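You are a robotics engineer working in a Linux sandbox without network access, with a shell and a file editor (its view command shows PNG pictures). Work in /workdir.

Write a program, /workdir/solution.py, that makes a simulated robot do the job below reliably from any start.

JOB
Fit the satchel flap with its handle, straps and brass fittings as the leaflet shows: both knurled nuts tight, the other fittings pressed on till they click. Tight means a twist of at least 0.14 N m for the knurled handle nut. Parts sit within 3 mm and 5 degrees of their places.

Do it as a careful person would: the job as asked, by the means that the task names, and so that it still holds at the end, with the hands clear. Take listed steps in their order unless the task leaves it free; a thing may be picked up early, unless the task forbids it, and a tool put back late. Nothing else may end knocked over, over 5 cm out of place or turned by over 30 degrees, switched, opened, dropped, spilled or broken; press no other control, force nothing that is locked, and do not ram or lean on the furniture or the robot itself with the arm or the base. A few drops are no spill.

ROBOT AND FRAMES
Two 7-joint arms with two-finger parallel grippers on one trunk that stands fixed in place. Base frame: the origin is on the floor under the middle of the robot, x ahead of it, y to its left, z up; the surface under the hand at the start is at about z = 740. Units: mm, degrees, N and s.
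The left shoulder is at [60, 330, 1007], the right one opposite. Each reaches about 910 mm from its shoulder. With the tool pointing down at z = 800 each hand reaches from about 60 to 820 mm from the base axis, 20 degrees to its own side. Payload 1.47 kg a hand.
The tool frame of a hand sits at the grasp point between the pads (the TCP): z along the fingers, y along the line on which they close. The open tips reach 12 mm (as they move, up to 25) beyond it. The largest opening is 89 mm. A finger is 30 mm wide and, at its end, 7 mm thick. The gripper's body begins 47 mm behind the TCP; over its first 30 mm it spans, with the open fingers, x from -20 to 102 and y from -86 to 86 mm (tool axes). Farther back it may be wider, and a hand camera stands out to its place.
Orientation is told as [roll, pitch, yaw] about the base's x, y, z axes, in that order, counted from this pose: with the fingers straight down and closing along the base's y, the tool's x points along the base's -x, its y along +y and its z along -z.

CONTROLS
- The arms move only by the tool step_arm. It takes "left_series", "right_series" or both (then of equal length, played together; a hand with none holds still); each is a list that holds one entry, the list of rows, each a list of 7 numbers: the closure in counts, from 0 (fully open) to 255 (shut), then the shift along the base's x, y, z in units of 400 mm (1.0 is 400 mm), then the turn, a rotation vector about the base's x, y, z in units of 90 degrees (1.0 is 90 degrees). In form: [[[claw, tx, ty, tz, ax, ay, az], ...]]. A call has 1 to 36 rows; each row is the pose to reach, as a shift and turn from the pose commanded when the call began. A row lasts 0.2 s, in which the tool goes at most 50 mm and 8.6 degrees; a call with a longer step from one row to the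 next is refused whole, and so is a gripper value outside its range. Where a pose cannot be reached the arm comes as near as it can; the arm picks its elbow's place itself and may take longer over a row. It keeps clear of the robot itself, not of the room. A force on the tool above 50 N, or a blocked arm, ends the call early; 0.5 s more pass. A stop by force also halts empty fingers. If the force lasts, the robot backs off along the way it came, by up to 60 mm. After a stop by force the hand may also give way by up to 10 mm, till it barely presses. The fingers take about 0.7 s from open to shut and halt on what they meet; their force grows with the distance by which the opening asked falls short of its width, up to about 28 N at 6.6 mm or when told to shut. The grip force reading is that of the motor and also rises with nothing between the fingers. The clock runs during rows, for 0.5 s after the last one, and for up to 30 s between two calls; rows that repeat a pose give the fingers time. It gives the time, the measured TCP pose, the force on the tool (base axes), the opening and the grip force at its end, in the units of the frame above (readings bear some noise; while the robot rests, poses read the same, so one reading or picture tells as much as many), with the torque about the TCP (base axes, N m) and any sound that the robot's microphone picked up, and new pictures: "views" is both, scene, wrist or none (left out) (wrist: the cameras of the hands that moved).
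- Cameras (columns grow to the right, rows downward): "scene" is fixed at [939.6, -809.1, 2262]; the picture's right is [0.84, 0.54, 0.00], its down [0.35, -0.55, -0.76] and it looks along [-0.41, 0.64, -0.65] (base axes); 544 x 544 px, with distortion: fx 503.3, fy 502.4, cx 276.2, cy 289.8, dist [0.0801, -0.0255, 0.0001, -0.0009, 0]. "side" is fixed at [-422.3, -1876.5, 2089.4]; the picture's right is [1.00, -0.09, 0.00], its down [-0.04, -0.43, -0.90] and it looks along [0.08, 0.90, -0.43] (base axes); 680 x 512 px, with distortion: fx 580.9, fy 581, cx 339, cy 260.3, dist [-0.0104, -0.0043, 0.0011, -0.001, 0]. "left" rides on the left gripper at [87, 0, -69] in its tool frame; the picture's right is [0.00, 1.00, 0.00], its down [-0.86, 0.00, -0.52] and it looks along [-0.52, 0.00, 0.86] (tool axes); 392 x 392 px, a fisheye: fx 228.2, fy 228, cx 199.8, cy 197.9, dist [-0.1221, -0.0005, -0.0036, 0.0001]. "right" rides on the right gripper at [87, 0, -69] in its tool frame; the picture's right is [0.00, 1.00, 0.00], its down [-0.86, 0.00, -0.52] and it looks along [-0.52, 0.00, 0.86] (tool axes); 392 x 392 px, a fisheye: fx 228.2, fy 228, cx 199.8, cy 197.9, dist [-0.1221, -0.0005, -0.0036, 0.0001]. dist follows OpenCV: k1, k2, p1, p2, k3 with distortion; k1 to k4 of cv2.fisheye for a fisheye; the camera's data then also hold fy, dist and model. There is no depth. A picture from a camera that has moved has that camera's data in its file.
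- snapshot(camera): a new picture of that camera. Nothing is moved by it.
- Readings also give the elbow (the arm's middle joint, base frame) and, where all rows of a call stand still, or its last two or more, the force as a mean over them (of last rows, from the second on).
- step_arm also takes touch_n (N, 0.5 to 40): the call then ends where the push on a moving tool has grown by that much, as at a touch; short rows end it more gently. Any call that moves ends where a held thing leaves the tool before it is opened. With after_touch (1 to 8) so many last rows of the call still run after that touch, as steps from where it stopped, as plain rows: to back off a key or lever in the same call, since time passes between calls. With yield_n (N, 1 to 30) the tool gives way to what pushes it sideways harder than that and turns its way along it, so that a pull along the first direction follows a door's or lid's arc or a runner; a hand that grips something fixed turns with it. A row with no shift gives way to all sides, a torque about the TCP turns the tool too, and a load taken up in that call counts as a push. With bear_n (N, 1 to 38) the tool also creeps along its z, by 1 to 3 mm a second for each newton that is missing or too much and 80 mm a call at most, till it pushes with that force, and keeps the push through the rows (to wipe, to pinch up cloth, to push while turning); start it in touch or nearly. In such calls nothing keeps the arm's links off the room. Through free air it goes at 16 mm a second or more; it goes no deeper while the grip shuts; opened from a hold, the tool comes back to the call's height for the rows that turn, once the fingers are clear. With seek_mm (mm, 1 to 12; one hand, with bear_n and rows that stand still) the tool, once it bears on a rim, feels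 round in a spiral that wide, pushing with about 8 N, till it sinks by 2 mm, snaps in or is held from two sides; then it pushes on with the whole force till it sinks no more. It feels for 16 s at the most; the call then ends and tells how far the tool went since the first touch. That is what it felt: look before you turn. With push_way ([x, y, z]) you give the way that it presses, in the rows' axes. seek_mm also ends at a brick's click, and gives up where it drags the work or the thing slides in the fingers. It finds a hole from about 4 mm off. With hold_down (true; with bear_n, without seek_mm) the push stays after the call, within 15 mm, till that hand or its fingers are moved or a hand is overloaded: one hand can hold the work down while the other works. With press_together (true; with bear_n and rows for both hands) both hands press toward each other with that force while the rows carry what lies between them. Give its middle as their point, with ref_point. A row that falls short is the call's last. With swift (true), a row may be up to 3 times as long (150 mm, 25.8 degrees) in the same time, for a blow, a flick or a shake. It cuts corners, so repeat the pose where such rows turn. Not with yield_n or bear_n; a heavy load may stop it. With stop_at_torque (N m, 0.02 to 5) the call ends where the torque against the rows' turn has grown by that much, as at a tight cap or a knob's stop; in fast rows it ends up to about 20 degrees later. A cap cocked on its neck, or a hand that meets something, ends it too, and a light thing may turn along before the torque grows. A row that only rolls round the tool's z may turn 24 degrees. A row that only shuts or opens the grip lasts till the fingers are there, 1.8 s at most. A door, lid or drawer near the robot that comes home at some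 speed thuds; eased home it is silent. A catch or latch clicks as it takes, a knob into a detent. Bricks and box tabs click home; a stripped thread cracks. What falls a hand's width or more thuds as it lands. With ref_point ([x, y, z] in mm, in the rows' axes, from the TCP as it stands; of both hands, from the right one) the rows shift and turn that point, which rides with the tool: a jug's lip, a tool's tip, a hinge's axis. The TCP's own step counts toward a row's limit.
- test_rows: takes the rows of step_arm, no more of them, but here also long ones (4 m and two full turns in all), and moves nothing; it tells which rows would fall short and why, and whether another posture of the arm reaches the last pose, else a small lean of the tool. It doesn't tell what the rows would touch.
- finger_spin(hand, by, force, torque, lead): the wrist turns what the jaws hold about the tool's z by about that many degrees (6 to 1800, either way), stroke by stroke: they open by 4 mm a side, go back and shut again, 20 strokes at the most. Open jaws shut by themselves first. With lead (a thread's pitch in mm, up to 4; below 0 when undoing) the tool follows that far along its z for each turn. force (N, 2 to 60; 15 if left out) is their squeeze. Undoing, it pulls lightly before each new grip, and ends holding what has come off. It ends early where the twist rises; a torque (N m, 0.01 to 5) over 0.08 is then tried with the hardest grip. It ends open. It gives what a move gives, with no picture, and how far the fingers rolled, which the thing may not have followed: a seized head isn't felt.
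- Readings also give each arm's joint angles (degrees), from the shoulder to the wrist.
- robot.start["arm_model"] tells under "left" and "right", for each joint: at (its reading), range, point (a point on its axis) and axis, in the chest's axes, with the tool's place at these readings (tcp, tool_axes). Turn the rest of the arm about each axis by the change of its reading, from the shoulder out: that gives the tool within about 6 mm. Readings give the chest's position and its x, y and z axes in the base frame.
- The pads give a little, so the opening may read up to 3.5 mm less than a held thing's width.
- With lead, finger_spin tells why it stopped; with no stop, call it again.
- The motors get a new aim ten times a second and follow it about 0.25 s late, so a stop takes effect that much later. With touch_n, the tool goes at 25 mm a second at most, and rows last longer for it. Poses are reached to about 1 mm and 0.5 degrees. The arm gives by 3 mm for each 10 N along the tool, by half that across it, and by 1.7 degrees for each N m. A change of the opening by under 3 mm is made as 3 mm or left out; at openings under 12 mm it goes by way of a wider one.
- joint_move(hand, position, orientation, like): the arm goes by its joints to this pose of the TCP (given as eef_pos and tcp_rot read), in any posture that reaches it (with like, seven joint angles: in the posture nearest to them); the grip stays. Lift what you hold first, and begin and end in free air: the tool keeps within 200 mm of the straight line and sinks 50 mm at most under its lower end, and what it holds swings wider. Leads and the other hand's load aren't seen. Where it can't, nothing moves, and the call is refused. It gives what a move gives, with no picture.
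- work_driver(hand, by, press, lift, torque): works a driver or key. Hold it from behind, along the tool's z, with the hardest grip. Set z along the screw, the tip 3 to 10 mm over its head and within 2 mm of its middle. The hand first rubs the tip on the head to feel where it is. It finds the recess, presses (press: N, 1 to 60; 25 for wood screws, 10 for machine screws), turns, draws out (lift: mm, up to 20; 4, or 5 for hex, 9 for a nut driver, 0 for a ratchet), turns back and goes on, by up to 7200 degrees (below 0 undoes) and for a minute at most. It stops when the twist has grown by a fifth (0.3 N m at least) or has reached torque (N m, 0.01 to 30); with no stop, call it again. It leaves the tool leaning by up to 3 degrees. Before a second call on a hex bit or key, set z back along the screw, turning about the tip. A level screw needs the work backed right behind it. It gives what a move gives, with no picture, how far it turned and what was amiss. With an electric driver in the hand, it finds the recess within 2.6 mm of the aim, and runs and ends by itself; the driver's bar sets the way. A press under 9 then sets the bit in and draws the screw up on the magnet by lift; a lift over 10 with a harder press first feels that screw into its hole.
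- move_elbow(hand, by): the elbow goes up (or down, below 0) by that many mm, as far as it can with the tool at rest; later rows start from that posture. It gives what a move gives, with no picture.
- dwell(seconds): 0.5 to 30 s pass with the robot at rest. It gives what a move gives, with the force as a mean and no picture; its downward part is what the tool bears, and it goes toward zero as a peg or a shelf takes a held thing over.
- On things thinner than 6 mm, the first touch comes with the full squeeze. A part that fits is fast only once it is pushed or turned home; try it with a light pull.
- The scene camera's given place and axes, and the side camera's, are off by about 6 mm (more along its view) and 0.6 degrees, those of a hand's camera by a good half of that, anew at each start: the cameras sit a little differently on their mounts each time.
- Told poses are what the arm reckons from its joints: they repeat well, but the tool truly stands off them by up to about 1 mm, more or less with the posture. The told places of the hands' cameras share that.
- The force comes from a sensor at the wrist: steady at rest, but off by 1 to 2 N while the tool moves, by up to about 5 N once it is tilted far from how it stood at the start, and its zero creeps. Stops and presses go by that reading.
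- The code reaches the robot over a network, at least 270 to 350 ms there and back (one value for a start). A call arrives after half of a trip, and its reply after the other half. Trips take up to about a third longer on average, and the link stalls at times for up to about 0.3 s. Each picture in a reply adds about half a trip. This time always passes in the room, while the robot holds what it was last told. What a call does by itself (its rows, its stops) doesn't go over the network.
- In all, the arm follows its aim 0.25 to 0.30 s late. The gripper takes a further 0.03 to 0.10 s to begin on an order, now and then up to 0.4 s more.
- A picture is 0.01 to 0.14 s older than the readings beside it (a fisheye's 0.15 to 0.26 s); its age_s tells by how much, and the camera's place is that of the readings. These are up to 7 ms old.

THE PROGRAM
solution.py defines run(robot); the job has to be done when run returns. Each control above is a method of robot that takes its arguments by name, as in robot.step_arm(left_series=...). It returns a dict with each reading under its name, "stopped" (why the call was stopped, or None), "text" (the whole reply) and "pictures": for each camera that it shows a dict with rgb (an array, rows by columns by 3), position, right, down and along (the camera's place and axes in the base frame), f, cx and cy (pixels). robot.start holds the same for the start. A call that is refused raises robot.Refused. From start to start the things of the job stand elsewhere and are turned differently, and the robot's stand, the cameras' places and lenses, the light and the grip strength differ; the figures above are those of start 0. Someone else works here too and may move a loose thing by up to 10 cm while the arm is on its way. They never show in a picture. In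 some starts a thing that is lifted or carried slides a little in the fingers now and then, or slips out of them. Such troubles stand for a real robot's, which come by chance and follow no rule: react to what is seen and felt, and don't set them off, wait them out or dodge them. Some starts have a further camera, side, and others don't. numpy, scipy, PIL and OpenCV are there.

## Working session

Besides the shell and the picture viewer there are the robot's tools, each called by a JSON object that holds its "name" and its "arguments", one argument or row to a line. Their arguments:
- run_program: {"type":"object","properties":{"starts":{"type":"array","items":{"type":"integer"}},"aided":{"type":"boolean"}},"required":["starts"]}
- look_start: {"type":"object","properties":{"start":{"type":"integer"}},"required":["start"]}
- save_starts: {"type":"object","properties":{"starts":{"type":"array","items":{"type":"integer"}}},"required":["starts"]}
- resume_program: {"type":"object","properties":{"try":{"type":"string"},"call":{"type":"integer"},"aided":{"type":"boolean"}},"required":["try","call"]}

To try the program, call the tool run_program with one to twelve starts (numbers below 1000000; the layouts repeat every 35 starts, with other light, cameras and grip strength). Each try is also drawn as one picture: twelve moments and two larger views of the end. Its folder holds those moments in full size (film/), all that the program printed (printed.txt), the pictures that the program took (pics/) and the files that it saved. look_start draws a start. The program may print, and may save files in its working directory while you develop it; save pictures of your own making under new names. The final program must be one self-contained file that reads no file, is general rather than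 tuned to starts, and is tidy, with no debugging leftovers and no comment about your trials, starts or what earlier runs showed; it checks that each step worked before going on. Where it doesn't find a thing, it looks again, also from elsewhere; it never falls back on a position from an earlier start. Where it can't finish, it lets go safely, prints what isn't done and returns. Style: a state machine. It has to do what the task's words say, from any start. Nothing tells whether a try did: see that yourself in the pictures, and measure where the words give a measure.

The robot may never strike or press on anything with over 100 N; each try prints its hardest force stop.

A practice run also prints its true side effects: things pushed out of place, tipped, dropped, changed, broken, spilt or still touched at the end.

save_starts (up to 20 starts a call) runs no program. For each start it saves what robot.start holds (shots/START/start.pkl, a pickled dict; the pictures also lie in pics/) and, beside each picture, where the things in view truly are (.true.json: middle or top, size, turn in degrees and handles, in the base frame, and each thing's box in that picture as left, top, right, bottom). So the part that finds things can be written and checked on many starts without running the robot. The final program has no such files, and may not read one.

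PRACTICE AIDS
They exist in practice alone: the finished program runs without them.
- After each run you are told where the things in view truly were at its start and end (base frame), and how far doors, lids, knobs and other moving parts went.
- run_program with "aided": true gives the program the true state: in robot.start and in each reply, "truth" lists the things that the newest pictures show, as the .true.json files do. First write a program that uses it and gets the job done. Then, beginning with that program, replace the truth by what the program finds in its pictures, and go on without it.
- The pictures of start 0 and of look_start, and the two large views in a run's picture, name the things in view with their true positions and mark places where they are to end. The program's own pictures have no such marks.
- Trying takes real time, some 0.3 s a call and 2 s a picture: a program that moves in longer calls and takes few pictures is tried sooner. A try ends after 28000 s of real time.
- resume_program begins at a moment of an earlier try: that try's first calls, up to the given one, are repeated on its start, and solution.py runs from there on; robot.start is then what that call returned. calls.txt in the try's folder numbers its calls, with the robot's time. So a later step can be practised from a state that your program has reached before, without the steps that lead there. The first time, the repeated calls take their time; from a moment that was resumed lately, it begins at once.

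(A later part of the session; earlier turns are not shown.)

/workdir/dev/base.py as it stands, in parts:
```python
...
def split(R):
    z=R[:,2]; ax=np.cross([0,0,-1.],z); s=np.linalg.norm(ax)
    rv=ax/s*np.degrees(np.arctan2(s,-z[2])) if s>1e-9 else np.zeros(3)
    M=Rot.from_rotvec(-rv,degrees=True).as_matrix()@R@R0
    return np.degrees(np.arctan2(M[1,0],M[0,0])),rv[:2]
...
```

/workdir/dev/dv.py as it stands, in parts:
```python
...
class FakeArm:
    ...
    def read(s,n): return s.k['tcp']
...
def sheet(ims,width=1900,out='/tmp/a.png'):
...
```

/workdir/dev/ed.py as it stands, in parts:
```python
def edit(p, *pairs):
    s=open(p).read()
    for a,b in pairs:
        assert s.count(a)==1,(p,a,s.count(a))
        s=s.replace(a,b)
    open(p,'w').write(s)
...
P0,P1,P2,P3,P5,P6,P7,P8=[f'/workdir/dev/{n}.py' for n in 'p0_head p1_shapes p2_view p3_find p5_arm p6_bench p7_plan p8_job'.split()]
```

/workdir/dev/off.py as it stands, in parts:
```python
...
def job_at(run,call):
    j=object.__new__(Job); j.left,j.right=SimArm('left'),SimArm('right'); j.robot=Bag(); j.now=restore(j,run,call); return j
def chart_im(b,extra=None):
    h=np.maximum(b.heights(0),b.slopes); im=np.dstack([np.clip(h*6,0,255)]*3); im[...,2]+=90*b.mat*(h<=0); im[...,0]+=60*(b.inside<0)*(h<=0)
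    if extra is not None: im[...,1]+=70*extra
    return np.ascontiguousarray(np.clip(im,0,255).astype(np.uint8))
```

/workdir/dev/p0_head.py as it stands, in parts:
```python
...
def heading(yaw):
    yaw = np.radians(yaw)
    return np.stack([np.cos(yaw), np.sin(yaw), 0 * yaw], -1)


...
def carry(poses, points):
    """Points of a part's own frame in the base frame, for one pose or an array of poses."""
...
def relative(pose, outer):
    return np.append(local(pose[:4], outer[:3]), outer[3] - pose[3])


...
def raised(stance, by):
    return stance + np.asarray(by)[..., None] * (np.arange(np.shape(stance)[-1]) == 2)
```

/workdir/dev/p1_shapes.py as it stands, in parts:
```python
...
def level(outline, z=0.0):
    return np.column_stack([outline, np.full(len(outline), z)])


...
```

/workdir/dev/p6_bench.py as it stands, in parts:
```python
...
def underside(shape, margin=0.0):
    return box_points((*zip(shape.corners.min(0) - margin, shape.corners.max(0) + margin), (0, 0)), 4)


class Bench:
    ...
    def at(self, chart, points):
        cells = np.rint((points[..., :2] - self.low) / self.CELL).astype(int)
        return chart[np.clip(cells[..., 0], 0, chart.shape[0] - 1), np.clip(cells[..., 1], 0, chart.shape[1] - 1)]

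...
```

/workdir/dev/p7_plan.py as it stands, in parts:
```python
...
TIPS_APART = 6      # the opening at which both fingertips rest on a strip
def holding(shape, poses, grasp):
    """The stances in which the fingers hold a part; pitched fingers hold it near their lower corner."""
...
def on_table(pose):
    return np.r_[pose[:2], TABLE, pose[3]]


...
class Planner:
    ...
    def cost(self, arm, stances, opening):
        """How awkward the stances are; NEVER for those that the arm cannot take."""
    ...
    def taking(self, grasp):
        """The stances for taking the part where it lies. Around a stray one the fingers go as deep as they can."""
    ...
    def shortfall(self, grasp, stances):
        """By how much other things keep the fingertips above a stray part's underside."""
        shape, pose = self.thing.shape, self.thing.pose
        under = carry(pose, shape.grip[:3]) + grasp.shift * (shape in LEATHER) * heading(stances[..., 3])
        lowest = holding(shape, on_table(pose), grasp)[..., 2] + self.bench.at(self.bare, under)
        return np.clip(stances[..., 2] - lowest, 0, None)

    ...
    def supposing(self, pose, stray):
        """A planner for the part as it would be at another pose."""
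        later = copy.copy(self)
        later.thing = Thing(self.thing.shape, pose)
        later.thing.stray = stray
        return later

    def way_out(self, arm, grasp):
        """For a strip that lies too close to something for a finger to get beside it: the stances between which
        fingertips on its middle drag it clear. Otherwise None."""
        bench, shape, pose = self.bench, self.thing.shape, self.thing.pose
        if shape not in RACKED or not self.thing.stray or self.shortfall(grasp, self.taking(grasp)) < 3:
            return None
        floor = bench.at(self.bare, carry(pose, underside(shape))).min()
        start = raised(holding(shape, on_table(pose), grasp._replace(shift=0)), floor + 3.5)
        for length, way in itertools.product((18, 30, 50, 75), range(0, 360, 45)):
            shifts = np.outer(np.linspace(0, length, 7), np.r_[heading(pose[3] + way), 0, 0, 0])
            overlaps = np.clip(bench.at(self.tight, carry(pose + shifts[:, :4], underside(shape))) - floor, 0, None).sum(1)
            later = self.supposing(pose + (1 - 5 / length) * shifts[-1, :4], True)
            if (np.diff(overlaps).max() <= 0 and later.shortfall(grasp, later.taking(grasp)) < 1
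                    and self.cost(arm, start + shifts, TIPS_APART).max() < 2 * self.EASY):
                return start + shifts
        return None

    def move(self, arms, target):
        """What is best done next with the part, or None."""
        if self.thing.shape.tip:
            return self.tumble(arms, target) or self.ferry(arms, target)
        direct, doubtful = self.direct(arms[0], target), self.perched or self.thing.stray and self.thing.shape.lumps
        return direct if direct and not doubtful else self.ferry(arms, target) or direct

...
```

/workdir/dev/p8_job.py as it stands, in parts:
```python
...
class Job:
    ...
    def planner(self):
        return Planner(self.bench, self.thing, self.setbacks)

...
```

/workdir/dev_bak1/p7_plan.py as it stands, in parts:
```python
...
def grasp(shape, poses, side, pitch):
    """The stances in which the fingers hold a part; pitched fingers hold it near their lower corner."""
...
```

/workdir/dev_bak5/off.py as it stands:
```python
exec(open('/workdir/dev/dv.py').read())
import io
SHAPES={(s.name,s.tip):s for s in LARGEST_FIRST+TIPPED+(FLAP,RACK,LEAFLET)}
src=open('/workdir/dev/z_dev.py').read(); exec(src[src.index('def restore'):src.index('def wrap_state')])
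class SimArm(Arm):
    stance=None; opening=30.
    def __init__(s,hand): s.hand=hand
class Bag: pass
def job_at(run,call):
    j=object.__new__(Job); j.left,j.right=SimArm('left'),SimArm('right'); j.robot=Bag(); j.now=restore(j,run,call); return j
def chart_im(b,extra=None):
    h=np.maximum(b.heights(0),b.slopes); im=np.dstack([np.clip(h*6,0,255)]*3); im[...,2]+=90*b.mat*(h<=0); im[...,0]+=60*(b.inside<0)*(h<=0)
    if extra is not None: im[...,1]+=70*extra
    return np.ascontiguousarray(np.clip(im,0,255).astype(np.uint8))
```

```bash
cd /workdir/dev; cat z_dev.py x_stress.py x_one.py mk.sh off.py /tmp/o2.py lg.sh; ls /workdir/runs | tail -30
```

```text
import pickle, time, os, glob, zlib, io, traceback
np.set_printoptions(suppress=True, linewidth=200)
LOG = open('log.txt', 'w'); KEEP = []; JOB = [None]; T0 = time.time(); CHARTS = {}
SHAPES = {(s.name, s.tip): s for s in LARGEST_FIRST + TIPPED + (FLAP, LEAFLET)}
def note(*a): print(*a, file=LOG, flush=True)
_view = Arm.view
def view(self):
    v = _view(self); j = JOB[0]
    k = dict(pic=self.reply['pictures'][self.hand], tcp=self.read('eef_pos'), axes=self.axes, opening=self.opening, mount=self.mount.copy(), balance=self.balance,
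             state=j.now, hand=self.hand, truth=self.reply.get('truth'), hold=None if j.hold is None else j.hold.copy(), flap=j.bench and j.bench.flap.copy(),
             thing=j.thing and (j.thing.shape.name, j.thing.pose.copy(), j.thing.shape.tip), place=len(PLACES) - len(j.todo), leaflets=j.bench and j.bench.leaflets, call=j.robot.n)
    pickle.dump(k, open('views.pkl', 'ab')); KEEP.append(0); v.index = len(KEEP) - 1
    T = [t for t in k['truth'] or [] if j.thing and t['name'] == j.thing.shape.name and j.now not in ('survey', 'calibrate')]
    c = T and (j.held_pose() if j.hold is not None else j.thing.pose)
    t = T and min(T, key=lambda t: apart(t['centre'], c))
    if T and apart(t['centre'], c) < (150 if j.thing.shape.upright is not CAP else 25):
        note(f'  view {v.index} true', (np.array(t['centre'][:2]) - c[:2]).round(1), 'z', t['foot_top_z'][0], round(c[2], 1), 'yaw', t['yaw'], round(wrap(c[3]), 1), 'tilt', t['tilt'])
    else: note(f'  view {v.index}')
    return v
Arm.view = view
class Counted:
    def __init__(s, robot): s.r = robot; s.n = 0; s.t = 0
    def __getattr__(s, name):
        f = getattr(s.r, name)
        if name in ('start', 'Refused'): return f
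        def g(*a, **k):
            o = f(*a, **k); s.n += 1; s.t = o.get('time', s.t)
            extra = [l for l in o['text'].splitlines() if l.startswith(('heard', 'stopped', 'seek', 'felt')) and 'changed by as much' not in l and 'torque grew' not in l]
            if extra: note('   !', s.n, extra)
            if 'left_joint angles' in o: print(s.n, JOB[0].now, *o['left_joint angles'], *o['right_joint angles'], file=open('joints.txt', 'a'))
            return o
        return g
def fk(q, M):
    R = np.eye(3); t = np.zeros(3); P = []; A = []
    for k in range(7):
        p = np.array(M['point'][k]); a = np.array(M['axis'][k]); P.append(R @ p + t); A.append(R @ a)
        r = turn(a * (q[k] - M['at'][k])); t = R @ (p - r @ p) + t; R = R @ r
    c = np.array([0, 0, 1007.]); return R @ M['tcp'] + t + c, R @ np.array(M['tool_axes']).T, np.array(P) + c, np.array(A)
_send = Arm.send; MODEL = pickle.load(open('/workdir/shots/18/start.pkl', 'rb'))['arm_model']['left']
def send(self, rows, **o):
    j = JOB[0]
    if self.hand == 'left' and j.bench and np.abs(rows[-1]).max() > 20:
        q = self.read('joint angles'); f = j.bench.flap; worst = (999,)
        for row in rows:
            for it in range(2):
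                p, R, P, A = fk(q, MODEL); J = np.vstack([np.cross(A, p - P).T / 1000, A.T])
                e = np.r_[(self.aim + row[:3] - p) / 1000, np.radians(rotvec_of(turn(row[3:]) @ self.aim_axes @ R.T))]
                q = q + np.degrees(J.T @ np.linalg.solve(J @ J.T + 1e-6 * np.eye(6), e))
            c = P[3] + A[3] * 105; d = np.array([c[0] - (f[0] - 550), f[1] + 270 - c[1]])
            worst = min(worst, (round((np.linalg.norm(np.maximum(d, 0)) if d.max() > 0 else d.max()) - 35), q[:3].round().tolist(), p.round().tolist()))
        if worst[0] < 25: note('   GAP', j.robot.n + 1, *worst)
    return _send(self, rows, **o)
Arm.send = send
class Pk(pickle.Pickler):
    def persistent_id(s, o):
        if isinstance(o, Shape): return ('shape', (o.name, o.tip))
        if isinstance(o, Arm): return ('arm', o.hand)
        if isinstance(o, State): return ('state', o.name)
        if isinstance(o, (Place, Move, Grasp)): return (type(o).__name__, tuple(o))
        if isinstance(o, (Thing, Bench)): return (type(o).__name__, id(o), dict(o.__dict__))
        if isinstance(o, np.ndarray) and o.size > 50000:
            key = zlib.adler32(np.ascontiguousarray(o))
            if key not in CHARTS:
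                CHARTS[key] = f'chart{len(CHARTS)}.npz'; np.savez_compressed(CHARTS[key], a=o)
            return ('chart', CHARTS[key])
def snapshot(j, name):
    d = {k: v for k, v in j.__dict__.items() if k not in ('robot', 'views', 'prepare')}
    arms = [{k: v for k, v in a.__dict__.items() if k not in ('robot', 'reply')} for a in (j.left, j.right)]
    b = io.BytesIO(); Pk(b).dump((name, d, arms)); pickle.dump((j.robot.n, b.getvalue()), open('snaps.pkl', 'ab'))
def restore(j, run, call):
    seen = {}
    class Un(pickle.Unpickler):
        def persistent_load(s, p):
            if p[0] == 'shape': return SHAPES[p[1] if isinstance(p[1], tuple) else (p[1], 0)]
            if p[0] == 'arm': return getattr(j, p[1])
            if p[0] == 'state': return State[p[1]]
            if p[0] == 'chart': return np.load(f'/workdir/runs/{run}/{p[1]}')['a']
            if p[0] in ('Place', 'Move', 'Grasp'): return globals()[p[0]](*p[1])
            o = seen.setdefault(p[1], object.__new__(globals()[p[0]])); o.__dict__.update(p[2]); return o
    f = open(f'/workdir/runs/{run}/snaps.pkl', 'rb'); got = None
    while True:
        try: n, b = pickle.load(f)
        except EOFError: break
        if n == call: got = b
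    name, d, arms = Un(io.BytesIO(got)).load(); j.__dict__.update(d)
    for a, v in zip((j.left, j.right), arms): a.__dict__.update(v)
    j.robot.n = call
    return name
def wrap_state(name):
    f = getattr(Job, name)
    def g(self):
        self.now = name; note(f'{name.upper()} call {self.robot.n} t {self.robot.t:.0f} real {time.time()-T0:.0f}', self.thing.shape.name if self.thing else '')
        snapshot(self, name)
        try: r = f(self)
        except Exception as e:
            note('   TROUBLE', repr(e) if isinstance(e, Trouble) else traceback.format_exc()); raise
        if name == 'list_parts': note('  parts', ' '.join(f'{t.shape.name.split()[-1]}({t.pose[0]:.0f},{t.pose[1]:.0f},{t.pose[2]:.0f}):{t.score:.2f}' for t in self.bench.loose), self.bench.flap.round(1), self.left.mount.round(2))
        if name == 'approach' and self.move and self.thing: note('  move', round(self.move.cost), self.move.arm.hand, *np.round(self.move.grasp), f'ferry{self.move.ferry.pitch} tip{self.thing.shape.tip}' if self.move.ferry else '', self.move.goal.round(), self.thing.pose.round(1), 'J', self.arm.read('joint angles')[:3].round())
        return r
    setattr(Job, name, g)
for s_ in State:
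    if s_ is not State.END: wrap_state(s_.name.lower())
def run(robot):
    global white_balance
    resumed = robot.start['time'] > 0.5
    if resumed:
        white_balance = lambda rgb: None
        robot.start['pictures'] = {'left': {'rgb': 0}, 'right': {'rgb': 0}}
    j = JOB[0] = Job(Counted(robot)); j.now = ''
    if resumed:
        robot.start['pictures'] = {}
        first = restore(j, *RESUME)
        if 'experiment' in globals(): return experiment(j)
        j.prepare = lambda: State[first.upper()]
    elif 'experiment' in globals():
        j.prepare(); j.survey(); j.calibrate(); j.list_parts(); snapshot(j, 'choose'); return experiment(j)
    import resource
    j.run()
    note('END', j.robot.n, j.robot.t, round(time.time() - T0), 'todo', len(j.todo), 'cpu', round(time.process_time()), 'MB', resource.getrusage(0).ru_maxrss // 1024)

STRESS = {BAR: .7, TAB: .4, HANDLE: .8, NUT: .5, STRAP: .5, CAP: .45, KEEPER: .6, FRAME: .5, LOCK: .6}; SEED = 2
_align = Job.align; DROPS = {}
def align(self):
    n = len(self.todo); rng = np.random.default_rng([SEED, n, int(abs(self.robot.start['left_eef_pos'][0]) * 10)])
    if n not in DROPS and rng.random() < STRESS[self.thing.shape]:
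        DROPS[n] = 1; arm = self.arm; self.now = 'align'
        if self.thing.shape is NUT:
            self.stroke = self.planner().stroke(arm, self.target); self.move.goal[3] = self.stroke[0] + self.hold[3]
        way = self.planner().route(arm, self.stance_holding(self.goal()), self.load)
        way = arm.spread(np.vstack([arm.stance, way]), 40); k = int(rng.integers(3, max(len(way) - 2, 4)))
        if k > 6: arm.follow(way[:k - 4]); way = way[k - 4:]; k = 4
        S = arm.series(arm.rows_to(way[:k + 3]))
        for row in S['left_series'][0][k:]: row[0] = 255 * (1 - (self.thing.shape.width + 4) / 89)
        arm.reply = arm.robot.step_arm(**S); arm.take_stock()
        note('   DROP', self.thing.shape.name, self.robot.n, relative(self.bench.flap, self.held_pose()).round())
        raise Trouble('dropped')
    return _align(self)
Job.align = align

_choose = Job.choose; FIRST = []
def choose(self):
    FIRST.append(len(self.todo))
    if len(self.todo) < START_TODO: self.todo = []; return State.END
    return _choose(self)
Job.choose = choose
_restore = restore
def restore(j, *a):
    global START_TODO
    r = _restore(j, *a); START_TODO = len(j.todo); j.setbacks = 1
    return r
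#!/bin/bash
# mk.sh [run call [experiment file]]
cd /workdir; cat dev/p[0-9]_*.py dev/z_dev.py > solution.py
[ -n "$1" ] && echo "RESUME = ('$1', $2)" >> solution.py
[ -n "$3" ] && cat $3 >> solution.py
python3 -m py_compile solution.py && rm -rf __pycache__
exec(open('/workdir/dev/dv.py').read())
import io
SHAPES={(s.name,s.tip):s for s in LARGEST_FIRST+TIPPED+(FLAP,LEAFLET)}
src=open('/workdir/dev/z_dev.py').read(); exec(src[src.index('def restore'):src.index('def wrap_state')])
class SimArm(Arm):
    stance=None; opening=30.
    def __init__(s,hand): s.hand=hand
class Bag: pass
def job_at(run,call):
    j=object.__new__(Job); j.left,j.right=SimArm('left'),SimArm('right'); j.robot=Bag(); j.now=restore(j,run,call); return j
def chart_im(b,extra=None):
    h=np.maximum(b.heights(0),b.slopes); im=np.dstack([np.clip(h*6,0,255)]*3); im[...,2]+=90*b.mat*(h<=0); im[...,0]+=60*(b.inside<0)*(h<=0)
    if extra is not None: im[...,1]+=70*extra
    return np.ascontiguousarray(np.clip(im,0,255).astype(np.uint8))
exec(open('/workdir/dev/off.py').read())
for a in sys.argv[1:]:
    run,call=a.split(':'); j=job_at(run,int(call))
    if j.thing is None: j.choose()
    j.setbacks=0; t0=time.time()
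    p=j.planner(); t=j.thing; m=p.move((j.left,j.right),j.target)
    print(a,j.now,t.shape.name,t.shape.tip,t.pose,t.stray,p.perched,m and (round(m.cost),m.arm.hand,np.round(m.grasp),m.goal.round(),m.ferry and np.round(m.ferry)),m and p.taking(m.grasp),round(time.time()-t0,1),m and p.way_out(m.arm,m.grasp) is not None and p.way_out(m.arm,m.grasp)[[0,-1]])
im=chart_im(j.bench,p.taken==0)
sheet([cv2.resize(im,None,fx=2,fy=2)])
#!/bin/bash
# lg.sh run-dir-suffix [full]
d=$(ls -d /workdir/runs/$1* | tail -1); echo "== $d"; cat $d/printed.txt | uniq -c | head -30
if [ -n "$2" ]; then grep -v -E '^(CHOOSE|PICK|VERIFY|SEAT|SNAP|SCREW|stroke|  view [0-9]*$|  flap|  seen $)' $d/log.txt | sed 's/ real [0-9]*//; s/  */ /g; s/; the commanded pose is now the measured one//' | cut -c1-170
else grep -E 'TROUBLE|DROP|posture |GAP|TEST|^END|Error|^tight|ferry|mount|^seek|press False|!.*(stopped|thud|crack)' $d/log.txt | grep -v 'sank and bears' | sed 's/ real [0-9]*//; s/  */ /g; s/; the commanded pose is now the measured one//' | cut -c1-170; fi
033_start18
033_start2
033_start5
033_start7
033_start9
035_start2
035_start3
035_start4
035_start5
035_start7
035_start9
036_start10
036_start12
036_start13
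036_start14
036_start15
036_start16
036_start6
036_start8
037_start10
038_start10
039_start0
039_start1
039_start12
039_start14
039_start16
039_start17
039_start19
039_start6
040_start12
```

```bash
cd /workdir; cat dev/dv.py | head -60; python3 /tmp/o2.py 036_start16:167; dev/lg.sh 039_start14 | head -70; grep -n -E "^(APPROACH|PICK|RECOVER|SEARCH|SET_DOWN)" runs/039_start14/log.txt | head -60
```

```text
import sys; sys.path.insert(0,"/workdir/dev")
import glob,json,pickle,time
import numpy as np
from PIL import Image
np.set_printoptions(suppress=True,linewidth=170,precision=2)
exec(''.join(open(f).read() for f in sorted(glob.glob('/workdir/dev/p[0-9]_*.py'))))
def note(*a): pass
class FakeArm:
    def __init__(s,k,balance,mount):
        s.k=k; s.axes=k['axes']; s.opening=k['opening']; s.balance=balance; s.mount=np.array(mount,float)
        x=s.axes[:,0]; s.stance=np.r_[k['tcp'],bearing(x),np.degrees(np.arcsin(x[2])),0]
    def read(s,n): return s.k['tcp']
def mk(k,balance,mount=np.zeros(6)): return View(k['pic'],FakeArm(k,balance,mount))
def survey(run):
    K=pickle.load(open(f'/workdir/runs/{run}/survey.pkl','rb')); b=white_balance(K[0]['pic']['rgb'])
    return [mk(k,b) for k in K[2:]]
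def draw(v,items,zoom=4,box=None,gain=1.3,mask=True):
    im=np.clip(v.rgb*gain,0,255)
    if mask: im[v.clear==0]+=np.array([0,30,60])
    im=cv2.resize(np.clip(im,0,255).astype(np.uint8),None,fx=zoom,fy=zoom,interpolation=cv2.INTER_CUBIC)
    al=[]
    for sh,pose in items:
        P=sh.edges(local(pose,v.eye))[0] if sh.rims else sh.probes[:,:2].reshape(-1,3)
        uv=(v.project(carry(pose,P))+.5)*zoom-.5; al.append(uv)
        for u in uv: cv2.circle(im,(int(round(u[0]*8)),int(round(u[1]*8))),6,(0,255,255),-1,cv2.LINE_AA,3)
    if isinstance(box,str):
        al=np.vstack(al); a=np.clip(al.min(0)-8*zoom,0,None).astype(int); b=(al.max(0)+8*zoom).astype(int); im=im[a[1]:b[1],a[0]:b[0]]
    elif box is not None: im=im[box[1]*zoom:box[3]*zoom,box[0]*zoom:box[2]*zoom]
    return im
def sheet(ims,width=1900,out='/tmp/a.png'):
    rows=[[]];w=0
    for i in ims:
        if i.size==0: continue
        if i.shape[1]>width: i=i[:,:width]
        if w+i.shape[1]>width: rows.append([]);w=0
        rows[-1].append(i);w+=i.shape[1]+3
    o=[]
    for r in rows:
        H=max(i.shape[0] for i in r); a=np.hstack([np.pad(i,((0,H-i.shape[0]+3),(0,3),(0,0))) for i in r]); o.append(a)
    W=max(a.shape[1] for a in o)
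    Image.fromarray(np.vstack([np.pad(a,((0,0),(0,W-a.shape[1]),(0,0))) for a in o])).save(out)
def load(run):
    d=sorted(glob.glob(f'/workdir/runs/{run}*'))[-1]; K=[]
    with open(d+'/views.pkl','rb') as f:
        while True:
            try: K.append(pickle.load(f))
            except EOFError: break
    return K
def vk(k,mount=None): return mk(k,k['balance'],k['mount'] if mount is None else mount)
SH={s.name:s for s in LARGEST_FIRST}
036_start16:167 pick ring tab 0 [731.45 117.18 740.    -8.82] True True (62, 'left', array([  0.,   0., -21.,   0.,   0.]), array([648.,  26., 740.,   0.]), array([  0.,   0., -21.,   0.,   0.])) [697.85 122.4  770.03  -8.82   0.     0.  ] 0.3 False
== /workdir/runs/039_start14
      1 align: dropped
      1 approach: the handle bar does not stay where it is seen
      1 align: dropped
      1 verify: the ring tab does not sit at its place
      2 pick: the fingers did not close on the ring tab
      1 align: dropped
      1 pick: the fingers did not close on the ring tab
      1 align: dropped
     11 approach: the rolled handle is out of reach
      1 not done: rolled handle
      2 not done: knurled handle nut
      2 not done: pointed strap
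      6 not done: rivet cap
      2 not done: strap keeper
      1 not done: name card frame
      1 not done: oval turn lock
 mount [-0.65 3.14 0.63 -0.11 0.47 -0.21] [662.6 240.8 740. 273.9] 707
 DROP handle bar 28 [-113. -51. 23. -501.]
 TROUBLE Trouble('the handle bar does not stay where it is seen')
 move 6 left 180.0 0.0 -90.0 0.0 0.0 ferry0 tip0 [492. 503. 740. 280.] [ 567.8 392.6 740. -209.7] J [ 0. 8. -14.]
 GAP 51 18 [-23.0, 30.0, -17.0] [489.0, 677.0, 790.0]
 DROP ring tab 76 [ 115. 70. 30. -360.]
 TROUBLE Trouble('the ring tab does not sit at its place')
 move 55 left 0.0 0.0 9.0 0.0 0.0 ferry0 tip0 [576. 27. 740. 280.] [706.3 127.7 747. -86.2] J [14. 49. 5.]
 TROUBLE Trouble('the fingers did not close on the ring tab')
 move 59 left 0.0 0.0 9.0 0.0 0.0 ferry0 tip0 [534. 83. 740. 300.] [708.1 128.1 747. -85.7] J [14. 50. 5.]
 TROUBLE Trouble('the fingers did not close on the ring tab')
 mount [-0.37 2.71 0.61 -0.2 0.42 -0.28] [662.8 240.8 740. 273.9] 688
 move 59 left 180.0 0.0 -21.0 0.0 0.0 ferry0 tip0 [506. 153. 740. 160.] [706.4 128.2 747. 274.3] J [ 31. 54. -24.]
 DROP ring tab 151 [ 109. 8. 24. -234.]
 move 53 left 0.0 0.0 0.0 0.0 0.0 ferry0 tip0 [576. 13. 740. 300.] [670.3 80.1 740. 19. ] J [ 34. 45. -16.]
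 TROUBLE Trouble('the fingers did not close on the ring tab')
 move 9 left 0.0 0.0 0.0 0.0 0.0 ferry0 tip0 [562. 41. 740. 20.] [622. 57.4 740. 5.2] J [ 38. 37. -14.]
 DROP rolled handle 194 [ -0. 61. 36. -540.]
 TROUBLE Trouble('the rolled handle is out of reach')
 TROUBLE Trouble('the rolled handle is out of reach')
 TROUBLE Trouble('the rolled handle is out of reach')
 mount [-0.32 2.86 0.56 -0.2 0.39 -0.2 ] [662.8 240.8 740. 273.8] 667
 TROUBLE Trouble('the rolled handle is out of reach')
 TROUBLE Trouble('the rolled handle is out of reach')
 TROUBLE Trouble('the rolled handle is out of reach')
 TROUBLE Trouble('the rolled handle is out of reach')
 mount [-0.4 2.49 0.43 -0.31 0.39 -0.18] [662.7 240.9 740. 273.8] 663
 TROUBLE Trouble('the rolled handle is out of reach')
 TROUBLE Trouble('the rolled handle is out of reach')
 TROUBLE Trouble('the rolled handle is out of reach')
 TROUBLE Trouble('the rolled handle is out of reach')
END 283 879.7 1500 todo 15 cpu 338 MB 487
22:APPROACH call 20 t 60 real 320 handle bar
26:PICK call 24 t 102 real 357 handle bar
29:RECOVER call 28 t 112 real 376 handle bar
30:SEARCH call 31 t 117 real 381 handle bar
33:APPROACH call 33 t 121 real 395 handle bar
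43:RECOVER call 41 t 146 real 447 handle bar
44:SEARCH call 43 t 153 real 455 handle bar
47:APPROACH call 45 t 156 real 464 handle bar
51:PICK call 47 t 164 real 478 handle bar
53:SET_DOWN call 49 t 171 real 490 handle bar
56:APPROACH call 56 t 189 real 530 handle bar
60:PICK call 58 t 192 real 535 handle bar
73:APPROACH call 70 t 223 real 589 ring tab
77:PICK call 72 t 228 real 596 ring tab
80:RECOVER call 76 t 241 real 617 ring tab
86:RECOVER call 82 t 250 real 625 ring tab
87:SEARCH call 84 t 253 real 628 ring tab
90:APPROACH call 86 t 258 real 633 ring tab
94:PICK call 88 t 264 real 640 ring tab
97:RECOVER call 90 t 270 real 646 ring tab
98:SEARCH call 92 t 273 real 649 ring tab
101:APPROACH call 94 t 278 real 655 ring tab
105:PICK call 96 t 284 real 661 ring tab
108:RECOVER call 98 t 290 real 667 ring tab
129:APPROACH call 120 t 348 real 767 ring tab
133:PICK call 124 t 391 real 811 ring tab
135:SET_DOWN call 126 t 397 real 819 ring tab
137:APPROACH call 132 t 412 real 851 ring tab
141:PICK call 134 t 415 real 856 ring tab
154:APPROACH call 145 t 440 real 902 ring tab
158:PICK call 147 t 446 real 909 ring tab
161:RECOVER call 151 t 456 real 924 ring tab
162:SEARCH call 154 t 460 real 929 ring tab
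165:APPROACH call 156 t 464 real 935 ring tab
169:PICK call 158 t 469 real 942 ring tab
172:RECOVER call 160 t 476 real 949 ring tab
173:SEARCH call 162 t 479 real 953 ring tab
176:APPROACH call 164 t 483 real 957 ring tab
180:PICK call 166 t 488 real 962 ring tab
182:SET_DOWN call 169 t 495 real 966 ring tab
184:APPROACH call 174 t 504 real 975 ring tab
188:PICK call 176 t 506 real 977 ring tab
201:APPROACH call 187 t 530 real 1021 rolled handle
205:PICK call 190 t 538 real 1030 rolled handle
208:RECOVER call 194 t 549 real 1044 rolled handle
209:SEARCH call 197 t 554 real 1048 rolled handle
212:APPROACH call 199 t 558 real 1057 rolled handle
214:RECOVER call 199 t 558 real 1062 rolled handle
215:SEARCH call 201 t 570 real 1073 rolled handle
218:APPROACH call 205 t 578 real 1086 rolled handle
220:RECOVER call 205 t 578 real 1091 rolled handle
221:SEARCH call 207 t 590 real 1101 rolled handle
224:APPROACH call 209 t 593 real 1107 rolled handle
226:RECOVER call 209 t 593 real 1112 rolled handle
247:APPROACH call 231 t 659 real 1216 rolled handle
249:RECOVER call 231 t 659 real 1222 rolled handle
250:SEARCH call 233 t 692 real 1247 rolled handle
253:APPROACH call 237 t 703 real 1262 rolled handle
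255:RECOVER call 237 t 703 real 1267 rolled handle
256:SEARCH call 239 t 715 real 1277 rolled handle
```

```bash
cd /workdir; sed -n 86,112p runs/039_start14/log.txt | cut -c1-200; sed -n 160,181p runs/039_start14/log.txt | cut -c1-200; grep -n -B8 -A4 "did not close" runs/039_start1/log.txt | cut -c1-200; cat dev/pv.py
```

```text
RECOVER call 82 t 250 real 625 ring tab
SEARCH call 84 t 253 real 628 ring tab
  view 27 true [-34.5  -2. ] z 745.0 770.7 yaw -87.0 -86.0 tilt 0
  seen 
APPROACH call 86 t 258 real 633 ring tab
  view 28 true [-0.4  0.5] z 745.0 747.0 yaw -87.0 -86.8 tilt 0
  seen [(0, [706.0, 128.0, 747.0, -86.0], np.float64(0.59)), (0, [706.0, 128.0, 747.0, 274.0], np.float64(0.59))]
  move 55 left 0.0 0.0 9.0 0.0 0.0 ferry0 tip0 [576.  27. 740. 280.] [706.3 127.7 747.  -86.2] J [14. 49.  5.]
PICK call 88 t 264 real 640 ring tab
  grip 0.0 [ 0.3  0.2  0.3 -0.3  0.1  0.1]
   TROUBLE Trouble('the fingers did not close on the ring tab')
RECOVER call 90 t 270 real 646 ring tab
SEARCH call 92 t 273 real 649 ring tab
  view 29 true [0.7 1.3] z 745.0 747.0 yaw -87.0 -86.2 tilt 0
  seen [(0, [708.0, 129.0, 747.0, -86.0], np.float64(0.59)), (0, [708.0, 129.0, 747.0, 274.0], np.float64(0.59))]
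APPROACH call 94 t 278 real 655 ring tab
  view 30 true [-0.8  0.2] z 745.0 747.0 yaw -87.0 -86.1 tilt 0
  seen [(0, [708.0, 128.0, 747.0, -86.0], np.float64(0.59)), (0, [708.0, 128.0, 747.0, 274.0], np.float64(0.59))]
  move 59 left 0.0 0.0 9.0 0.0 0.0 ferry0 tip0 [534.  83. 740. 300.] [708.1 128.1 747.  -85.7] J [14. 50.  5.]
PICK call 96 t 284 real 661 ring tab
  grip 0.0 [-0.  -0.5  0.2 -0.3 -0.   0.2]
   TROUBLE Trouble('the fingers did not close on the ring tab')
RECOVER call 98 t 290 real 667 ring tab
SURVEY call 100 t 293 real 669 ring tab
  view 31
  view 32
  view 33
   DROP ring tab 151 [ 109.    8.   24. -234.]
RECOVER call 151 t 456 real 924 ring tab
SEARCH call 154 t 460 real 929 ring tab
  view 50 true [ -7.2 -52.3] z 739.0 764.0 yaw 19.0 39.3 tilt 13
  seen [(0, [672.0, 80.0, 740.0, 19.0], np.float64(0.59)), (0, [678.0, 84.0, 747.0, 207.0], np.float64(0.28))]
APPROACH call 156 t 464 real 935 ring tab
  view 51 true [-1.1 -0.2] z 739.0 740.0 yaw 19.0 19.1 tilt 13
  seen [(0, [670.0, 80.0, 740.0, 19.0], np.float64(0.58)), (0, [670.0, 80.0, 740.0, 19.0], np.float64(0.58))]
  move 53 left 0.0 0.0 0.0 0.0 0.0 ferry0 tip0 [576.  13. 740. 300.] [670.3  80.1 740.   19. ] J [ 34.  45. -16.]
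PICK call 158 t 469 real 942 ring tab
  grip 0.0 [ 0.1 -0.1 -0.1 -0.2  0.   0.1]
   TROUBLE Trouble('the fingers did not close on the ring tab')
RECOVER call 160 t 476 real 949 ring tab
SEARCH call 162 t 479 real 953 ring tab
  view 52 true [-49.3 -23.1] z 740.0 740.0 yaw 5.0 19.0 tilt 0
  seen 
APPROACH call 164 t 483 real 957 ring tab
  view 53 true [-1.3 -0.3] z 740.0 740.0 yaw 5.0 4.8 tilt 0
  seen [(0, [622.0, 57.0, 740.0, 5.0], np.float64(0.56)), (0, [622.0, 57.0, 740.0, 5.0], np.float64(0.56))]
  move 9 left 0.0 0.0 0.0 0.0 0.0 ferry0 tip0 [562.  41. 740.  20.] [622.   57.4 740.    5.2] J [ 38.  37. -14.]
PICK call 166 t 488 real 962 ring tab
  grip 23.9 [-0.2  0.1  0.5  0.1 -0.2  0.1]
67-  view 21 true [  6.6 -12. ] z 740.0 754.4 yaw -7.0 -25.8 tilt 0
68-  seen 
69-APPROACH call 67 t 206 real 555 ring tab
70-  view 22 true [-1.4 -0.1] z 740.0 740.0 yaw -7.0 -7.3 tilt 0
71-  seen [(0, [712.0, 118.0, 740.0, -7.0], np.float64(0.56)), (0, [712.0, 118.0, 740.0, 353.0], np.float64(0.56))]
72-  move 51 left 0.0 0.0 -21.0 0.0 0.0 ferry0 tip0 [583.  51. 740. 300.] [712.3 118.  740.   -7.2] J [ 27.  45. -12.]
73-PICK call 69 t 211 real 561 ring tab
74-  grip 0.0 [-0.2 -0.1 -0.6 -0.  -0.1 -0.2]
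75:   TROUBLE Trouble('the fingers did not close on the ring tab')
76-RECOVER call 71 t 218 real 567 ring tab
77-SEARCH call 73 t 221 real 570 ring tab
78-  view 23 true [-1.3 -1. ] z 740.0 740.0 yaw -7.0 -7.2 tilt 0
79-  seen [(0, [713.0, 118.0, 740.0, -7.0], np.float64(0.54)), (0, [713.0, 118.0, 740.0, 353.0], np.float64(0.54))]
# pv.py run:index[:R[:zoom]] ... : views cropped round the thing, with its believed outline
exec(open('/workdir/dev/dv.py').read())
ALL={(s.name,s.tip):s for s in LARGEST_FIRST+TIPPED}; C={}; ims=[]
for a in sys.argv[1:]:
    a=a.split(':'); run=a[0]; K=C.setdefault(run,None) or load(run); C[run]=K
    for i in a[1].split(','):
        k=K[int(i)]; v=vk(k); R=int(a[2]) if len(a)>2 else 196; z=int(a[3]) if len(a)>3 else max(1,round(230/R))
        n,p,tip=k['thing'] or (None,np.r_[k['flap'][:3],0],0); T=[t for t in k['truth'] or [] if t['name']==n]
        c=np.array(min(T,key=lambda t:apart(t['centre'],p))['centre'],float) if T else p[:3]
        u=np.clip(v.project(c).astype(int),R,392-R)
        ims.append(draw(v,[(ALL[n,tip],p)] if n and len(a)>4 else [],z,(u[0]-R,u[1]-R,u[0]+R,u[1]+R),1.3,False))
sheet(ims,1700)
```

```bash
cd /workdir; python3 dev/pv.py 039_start14:28,51:110:3 039_start1:22:110:3 ; K=$(grep -n "PICK call 167" runs/036_start16/log.txt | cut -d: -f1); sed -n "$((K-6)),$((K+3))p" runs/036_start16/log.txt | cut -c1-200; python3 /tmp/o2.py 039_start14:88 039_start14:96 039_start14:158 039_start1:69 >/tmp/o.txt; cat /tmp/o.txt;  python3 dev/pv.py 039_start14:28,51:110:2 039_start1:22:110:2
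```

```text
  seen [(0, [739.0, 115.0, 754.0, -9.0], np.float64(0.49)), (0, [731.0, 117.0, 740.0, 351.0], np.float64(0.57)), (0, [740.0, 115.0, 754.0, 351.0], np.float64(0.5))]
  view 65 true [-7.7  2.3] z 740.0 754.0 yaw -9.0 -9.5 tilt 0
  seen [(0, [740.0, 115.0, 754.0, -9.0], np.float64(0.46)), (0, [731.0, 117.0, 740.0, 351.0], np.float64(0.56)), (0, [740.0, 115.0, 754.0, 351.0], np.float64(0.46))]
  view 66 true [ 0.6 -0.3] z 740.0 740.0 yaw -9.0 -9.0 tilt 0
  seen [(0, [731.0, 117.0, 740.0, -9.0], np.float64(0.56)), (0, [731.0, 117.0, 740.0, 351.0], np.float64(0.56)), (0, [740.0, 115.0, 754.0, 351.0], np.float64(0.46))]
  move 12 left 0.0 0.0 15.0 0.0 ferry0 tip0 [648. -16. 740. 300.] [731.4 117.2 740.   -8.8] J [19. 60. -4.]
PICK call 167 t 519 real 741 ring tab
  grip 0.0 [ 0.1 -0.2  0.3  0.1  0.1 -0. ]
   TROUBLE Trouble('the fingers did not close on the ring tab')
RECOVER call 169 t 525 real 745 ring tab
039_start14:88 pick ring tab 0 [706.26 127.69 747.   -86.21] True True (53, 'left', array([0., 0., 9., 0., 0.]), array([576.,  55., 740.,   0.]), array([0., 0., 9., 0., 0.])) [706.   131.68 774.03 -86.21   0.     0.  ] 0.3 [[705.4  140.66 768.67 -86.21   0.     0.  ]
 [693.54 127.12 768.67 -86.21   0.     0.  ]]
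039_start14:96 pick ring tab 0 [708.13 128.07 747.   -85.74] True True (53, 'left', array([0., 0., 9., 0., 0.]), array([576.,  55., 740.,   0.]), array([0., 0., 9., 0., 0.])) [707.84 132.06 774.03 -85.74   0.     0.  ] 0.3 [[707.17 141.04 768.67 -85.74   0.     0.  ]
 [695.42 127.4  768.67 -85.74   0.     0.  ]]
039_start14:158 pick ring tab 0 [670.26  80.05 740.    19.01] True True (49, 'left', array([0., 0., 0., 0., 0.]), array([576.,  55., 740.,   0.]), array([0., 0., 0., 0., 0.])) [657.97  75.82 770.03  19.01   0.     0.  ] 0.3 [[657.97  75.82 768.67  19.01   0.     0.  ]
 [650.08  59.64 768.67  19.01   0.     0.  ]]
039_start1:69 pick ring tab 0 [712.31 117.95 740.    -7.19] True True (34, 'left', array([ 0., 20.,  0.,  0.,  0.]), array([583.,  79., 740., 280.]), array([ 0., 20.,  0.,  0.,  0.])) [701.55 119.31 768.81  -7.19  20.     0.  ] 0.3 False
```

View /tmp/a.png

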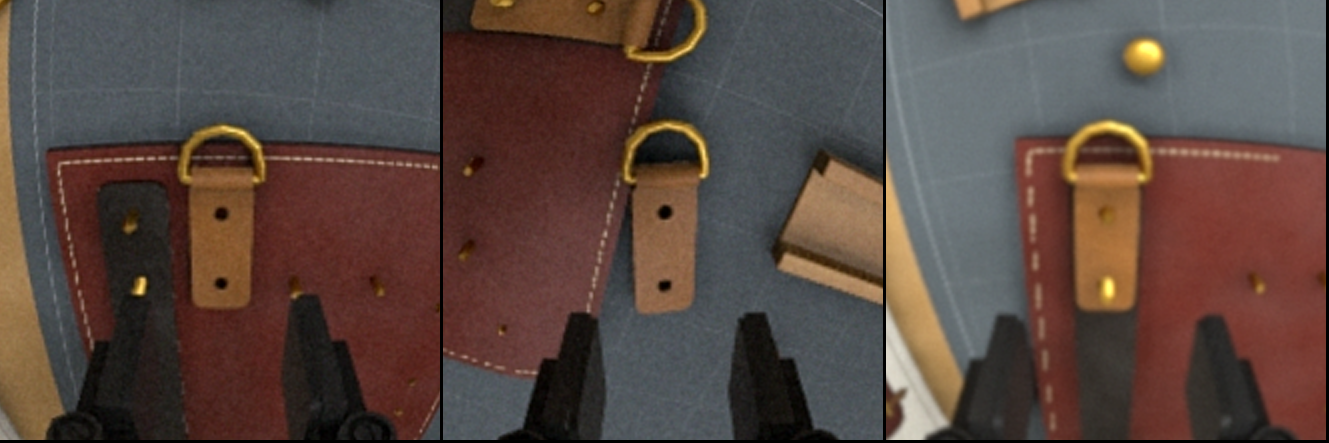

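```bash
cd /workdir; sed -i "s#sorted(glob.glob(f'/workdir/runs/{run}\*'))\[-1\]#(glob.glob(f'/workdir/runs/{run}') or sorted(glob.glob(f'/workdir/runs/{run}*')))[-1]#" dev/dv.py; cat > /tmp/w1.py <<'E'
exec(open('/workdir/dev/off.py').read())
for a in sys.argv[1:]:
    run,call=a.split(':'); j=job_at(run,int(call)); j.setbacks=0
    self=j.planner(); m=self.move((j.left,j.right),j.target); grasp=m.grasp; arm=m.arm
    bench, shape, pose = self.bench, self.thing.shape, self.thing.pose
    print(a,grasp,self.shortfall(grasp,self.taking(grasp)), relative(bench.flap,pose))
    floor = bench.at(self.bare, carry(pose, underside(shape))).min()
    start = raised(holding(shape, on_table(pose), grasp._replace(shift=0)), floor + 3.5)
    for length, way in itertools.product((18, 30), range(0, 360, 45)):
        shifts = np.outer(np.linspace(0, length, 7), np.r_[heading(pose[3] + way), 0, 0, 0])
        overlaps = np.clip(bench.at(self.tight, carry(pose + shifts[:, :4], underside(shape))) - floor, 0, None).sum(1)
        later = self.supposing(pose + (1 - 5 / length) * shifts[-1, :4], True)
        print(length,way,overlaps,later.shortfall(grasp, later.taking(grasp)).round(1),self.cost(arm, start + shifts, TIPS_APART).max().round())
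E
python3 /tmp/w1.py 036_start16:167 039_start1:69;  python3 dev/pv.py 036_start16:66:110:3 039_start1:22:110:3
```

```text
036_start16:167 Grasp(side=np.int64(0), pitch=0, shift=np.float64(-21.0), roll=0.0, wider=0.0) 4.866666666666674 [ 162.76   77.27    0.   -273.29]
18 0 [278. 298. 307. 266. 261. 272. 292.] 13.9 25.0
18 45 [278. 280. 267. 278. 290. 294. 329.] 8.9 22.0
18 90 [278. 277. 296. 335. 372. 457. 554.] 8.9 82.0
18 135 [278. 295. 309. 328. 372. 375. 484.] 4.9 22.0
18 180 [278. 291. 302. 295. 261. 216. 201.] 4.9 10.0
18 225 [278. 320. 331. 388. 428. 426. 449.] 4.3 162.0
18 270 [278. 301. 374. 468. 550. 652. 734.] 0.0 162.0
18 315 [278. 315. 304. 441. 443. 577. 584.] 13.9 165.0
30 0 [278. 271. 307. 272. 240. 257. 263.] 13.9 1000000.0
30 45 [278. 262. 267. 294. 339. 421. 479.] 16.3 101.0
30 90 [ 278.  299.  338.  457.  616.  805. 1010.] 3.9 287.0
30 135 [278. 288. 326. 375. 528. 661. 802.] 0.0 82.0
30 180 [278. 318. 265. 216. 197. 188. 178.] 4.9 10.0
30 225 [278. 302. 400. 426. 419. 414. 459.] 0.0 162.0
30 270 [ 278.  360.  482.  652.  802.  941. 1026.] 0.0 162.0
30 315 [278. 319. 422. 577. 704. 781. 872.] 13.9 1000000.0
039_start1:69 Grasp(side=np.int64(0), pitch=20, shift=0.0, roll=0.0, wider=0.0) 0.0 [ 174.93   66.96    0.   -276.3 ]
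18 0 [0. 0. 0. 0. 0. 0. 0.] 0.0 0.0
18 45 [ 0.  0.  0.  0. 10. 50. 70.] 4.9 1.0
18 90 [  0.   0.   0.  25.  90. 170. 245.] 4.9 18.0
18 135 [  0.   0.   0.   5.  30.  90. 140.] 4.9 1.0
18 180 [0. 0. 0. 0. 0. 0. 0.] 0.0 0.0
18 225 [ 0.  0.  0.  0.  0. 17. 45.] 0.0 0.0
18 270 [  0.   0.   0.   0.  42.  85. 137.] 12.0 0.0
18 315 [ 0.  0.  0.  0.  0. 17. 48.] 3.6 2.0
30 0 [0. 0. 0. 0. 0. 0. 0.] 0.0 0.0
30 45 [  0.   0.   0.  50. 115. 170. 215.] 4.9 18.0
30 90 [  0.   0.  45. 170. 295. 424. 602.] 8.3 62.0
30 135 [  0.   0.  15.  90. 195. 300. 405.] 4.9 18.0
30 180 [0. 0. 0. 0. 0. 0. 0.] 4.3 1.0
30 225 [  0.   0.   0.  17.  68.  78. 129.] 7.5 4.0
30 270 [  0.   0.  17.  85. 176. 335. 494.] 13.9 162.0
30 315 [  0.   0.   0.  17.  68. 159. 258.] 6.2 82.0
```

View /tmp/a.png

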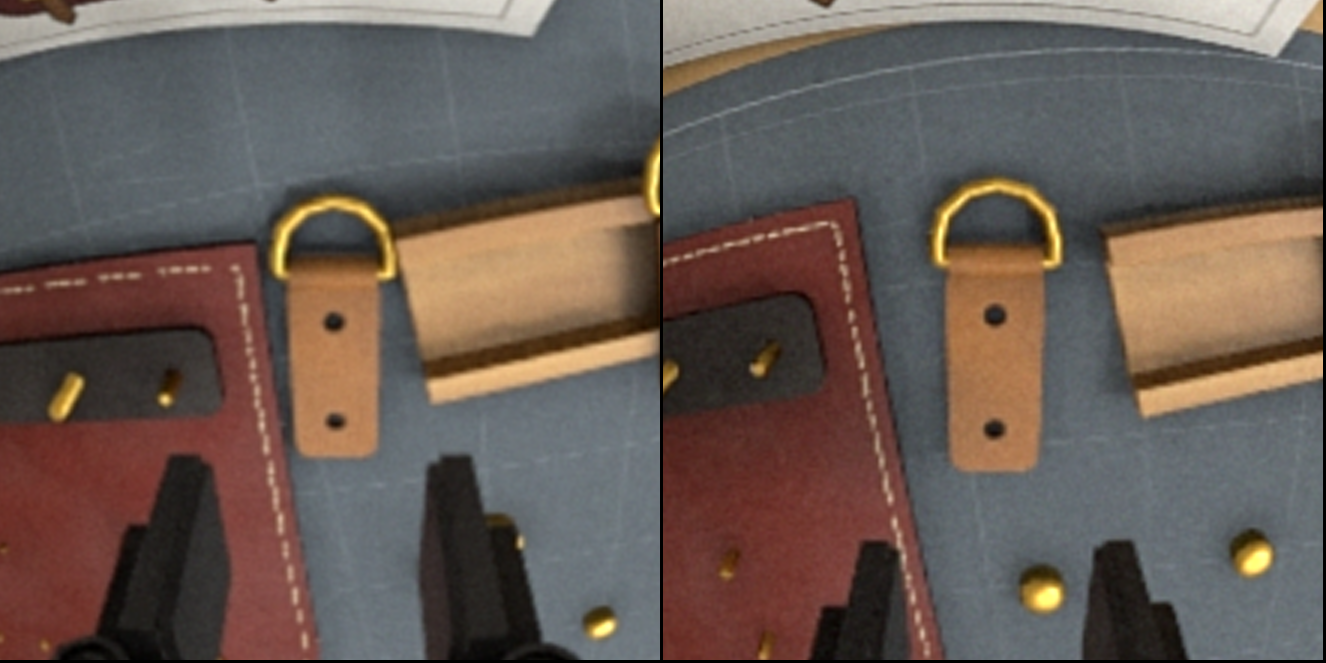

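```bash
cd /workdir; cat dev/ed.py; python3 - <<'E'
exec(open('/workdir/dev/ed.py').read())
edit(P7,("range(0, 360, 45)):\n            shifts","range(0, 360, 15)):\n            shifts"),
("if (np.diff(overlaps).max() <= 0 and later","if (overlaps.max() <= 1.2 * overlaps[0] and later"))
E
python3 /tmp/o2.py 036_start16:167 039_start14:88 039_start14:158 039_start12:93 039_start12:101
```

```text
def edit(p, *pairs):
    s=open(p).read()
    for a,b in pairs:
        assert s.count(a)==1,(p,a,s.count(a))
        s=s.replace(a,b)
    open(p,'w').write(s)
def between(p,a,b,new):
    s=open(p).read(); i=s.index(a); j=s.index(b,i) if b else len(s); open(p,'w').write(s[:i]+new+s[j:])
P0,P1,P2,P3,P5,P6,P7,P8=[f'/workdir/dev/{n}.py' for n in 'p0_head p1_shapes p2_view p3_find p5_arm p6_bench p7_plan p8_job'.split()]
036_start16:167 pick ring tab 0 [731.45 117.18 740.    -8.82] True True (62, 'left', array([  0.,   0., -21.,   0.,   0.]), array([648.,  26., 740.,   0.]), array([  0.,   0., -21.,   0.,   0.])) [697.85 122.4  770.03  -8.82   0.     0.  ] 0.3 False
039_start14:88 pick ring tab 0 [706.26 127.69 747.   -86.21] True True (53, 'left', array([0., 0., 9., 0., 0.]), array([576.,  55., 740.,   0.]), array([0., 0., 9., 0., 0.])) [706.   131.68 774.03 -86.21   0.     0.  ] 0.3 [[705.4  140.66 768.67 -86.21   0.     0.  ]
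 [688.36 134.87 768.67 -86.21   0.     0.  ]]
039_start14:158 pick ring tab 0 [670.26  80.05 740.    19.01] True True (49, 'left', array([0., 0., 0., 0., 0.]), array([576.,  55., 740.,   0.]), array([0., 0., 0., 0., 0.])) [657.97  75.82 770.03  19.01   0.     0.  ] 0.3 [[657.97  75.82 768.67  19.01   0.     0.  ]
 [650.08  59.64 768.67  19.01   0.     0.  ]]
039_start12:93 pick handle bar 0 [653.93 184.51 740.   -98.38] True True (49, 'left', array([0., 0., 0., 0., 0.]), array([553., 404., 740.,  20.]), array([0., 0., 0., 0., 0.])) [653.93 184.51 769.77 -98.38   0.     0.  ] 0.4 [[653.93 184.51 768.47 -98.38   0.     0.  ]
 [681.46 172.6  768.47 -98.38   0.     0.  ]]
039_start12:101 pick handle bar 0 [ 666.9   181.14  740.   -100.21] True True (49, 'left', array([0., 0., 0., 0., 0.]), array([553., 404., 740.,  20.]), array([0., 0., 0., 0., 0.])) [ 666.9   181.14  769.77 -100.21    0.      0.  ] 0.4 [[ 666.9   181.14  768.47 -100.21    0.      0.  ]
 [ 680.65  169.51  768.47 -100.21    0.      0.  ]]
```

```bash
cd /workdir; sed -i 's/itertools.product((18, 30), range(0, 360, 45))/itertools.product((30,50,75,100), range(165, 230, 15))/' /tmp/w1.py; cat >> /tmp/w1.py <<'E'
im=chart_im(j.bench,self.taken==0); c=((pose[:2]-bench.low)/2).astype(int)
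cv2.polylines(im,[((carry(pose,level(shape.bulk[0][0]))[:,1::-1]-bench.low[::-1])/2).astype(np.int32)],True,(0,255,0))
sheet([cv2.resize(im[c[0]-80:c[0]+60,c[1]-70:c[1]+70][::-1,::-1],None,fx=6,fy=6,interpolation=0)])
E
python3 /tmp/w1.py 036_start16:167
```

```text
036_start16:167 Grasp(side=np.int64(0), pitch=0, shift=np.float64(-21.0), roll=0.0, wider=0.0) 4.866666666666674 [ 162.76   77.27    0.   -273.29]
30 165 [278. 295. 289. 280. 285. 305. 350.] 4.9 18.0
30 180 [278. 318. 265. 216. 197. 188. 178.] 4.9 10.0
30 195 [278. 317. 295. 218. 150. 152. 174.] 4.9 10.0
30 210 [278. 321. 326. 338. 294. 275. 291.] 4.3 162.0
30 225 [278. 302. 400. 426. 419. 414. 459.] 0.0 162.0
50 165 [278. 291. 288. 305. 380. 455. 536.] 4.9 18.0
50 180 [278. 298. 231. 188. 177. 175. 184.] 4.9 18.0
50 195 [278. 294. 196. 152. 193. 183. 182.] 6.9 10.0
50 210 [278. 309. 311. 275. 338. 375. 391.] 17.9 162.0
50 225 [278. 385. 421. 414. 431. 502. 594.] 17.9 162.0
75 165 [278. 274. 305. 410. 536. 637. 740.] 0.0 18.0
75 180 [278. 266. 188. 176. 184. 185. 210.] 4.9 18.0
75 195 [278. 252. 152. 181. 182.  77. 172.] 17.9 61.0
75 210 [278. 321. 275. 345. 391. 425. 649.] 10.9 226.0
75 225 [278. 428. 414. 408. 594. 636. 489.] 0.0 226.0
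100 165 [278. 288. 380. 536. 674. 815. 955.] 0.0 18.0
100 180 [278. 231. 177. 184. 200. 235. 260.] 4.9 18.0
100 195 [278. 196. 193. 182. 105. 236. 375.] 6.9 226.0
100 210 [278. 311. 338. 391. 476. 736. 748.] 6.9 226.0
100 225 [278. 421. 431. 594. 627. 472. 172.] 17.9 226.0
```

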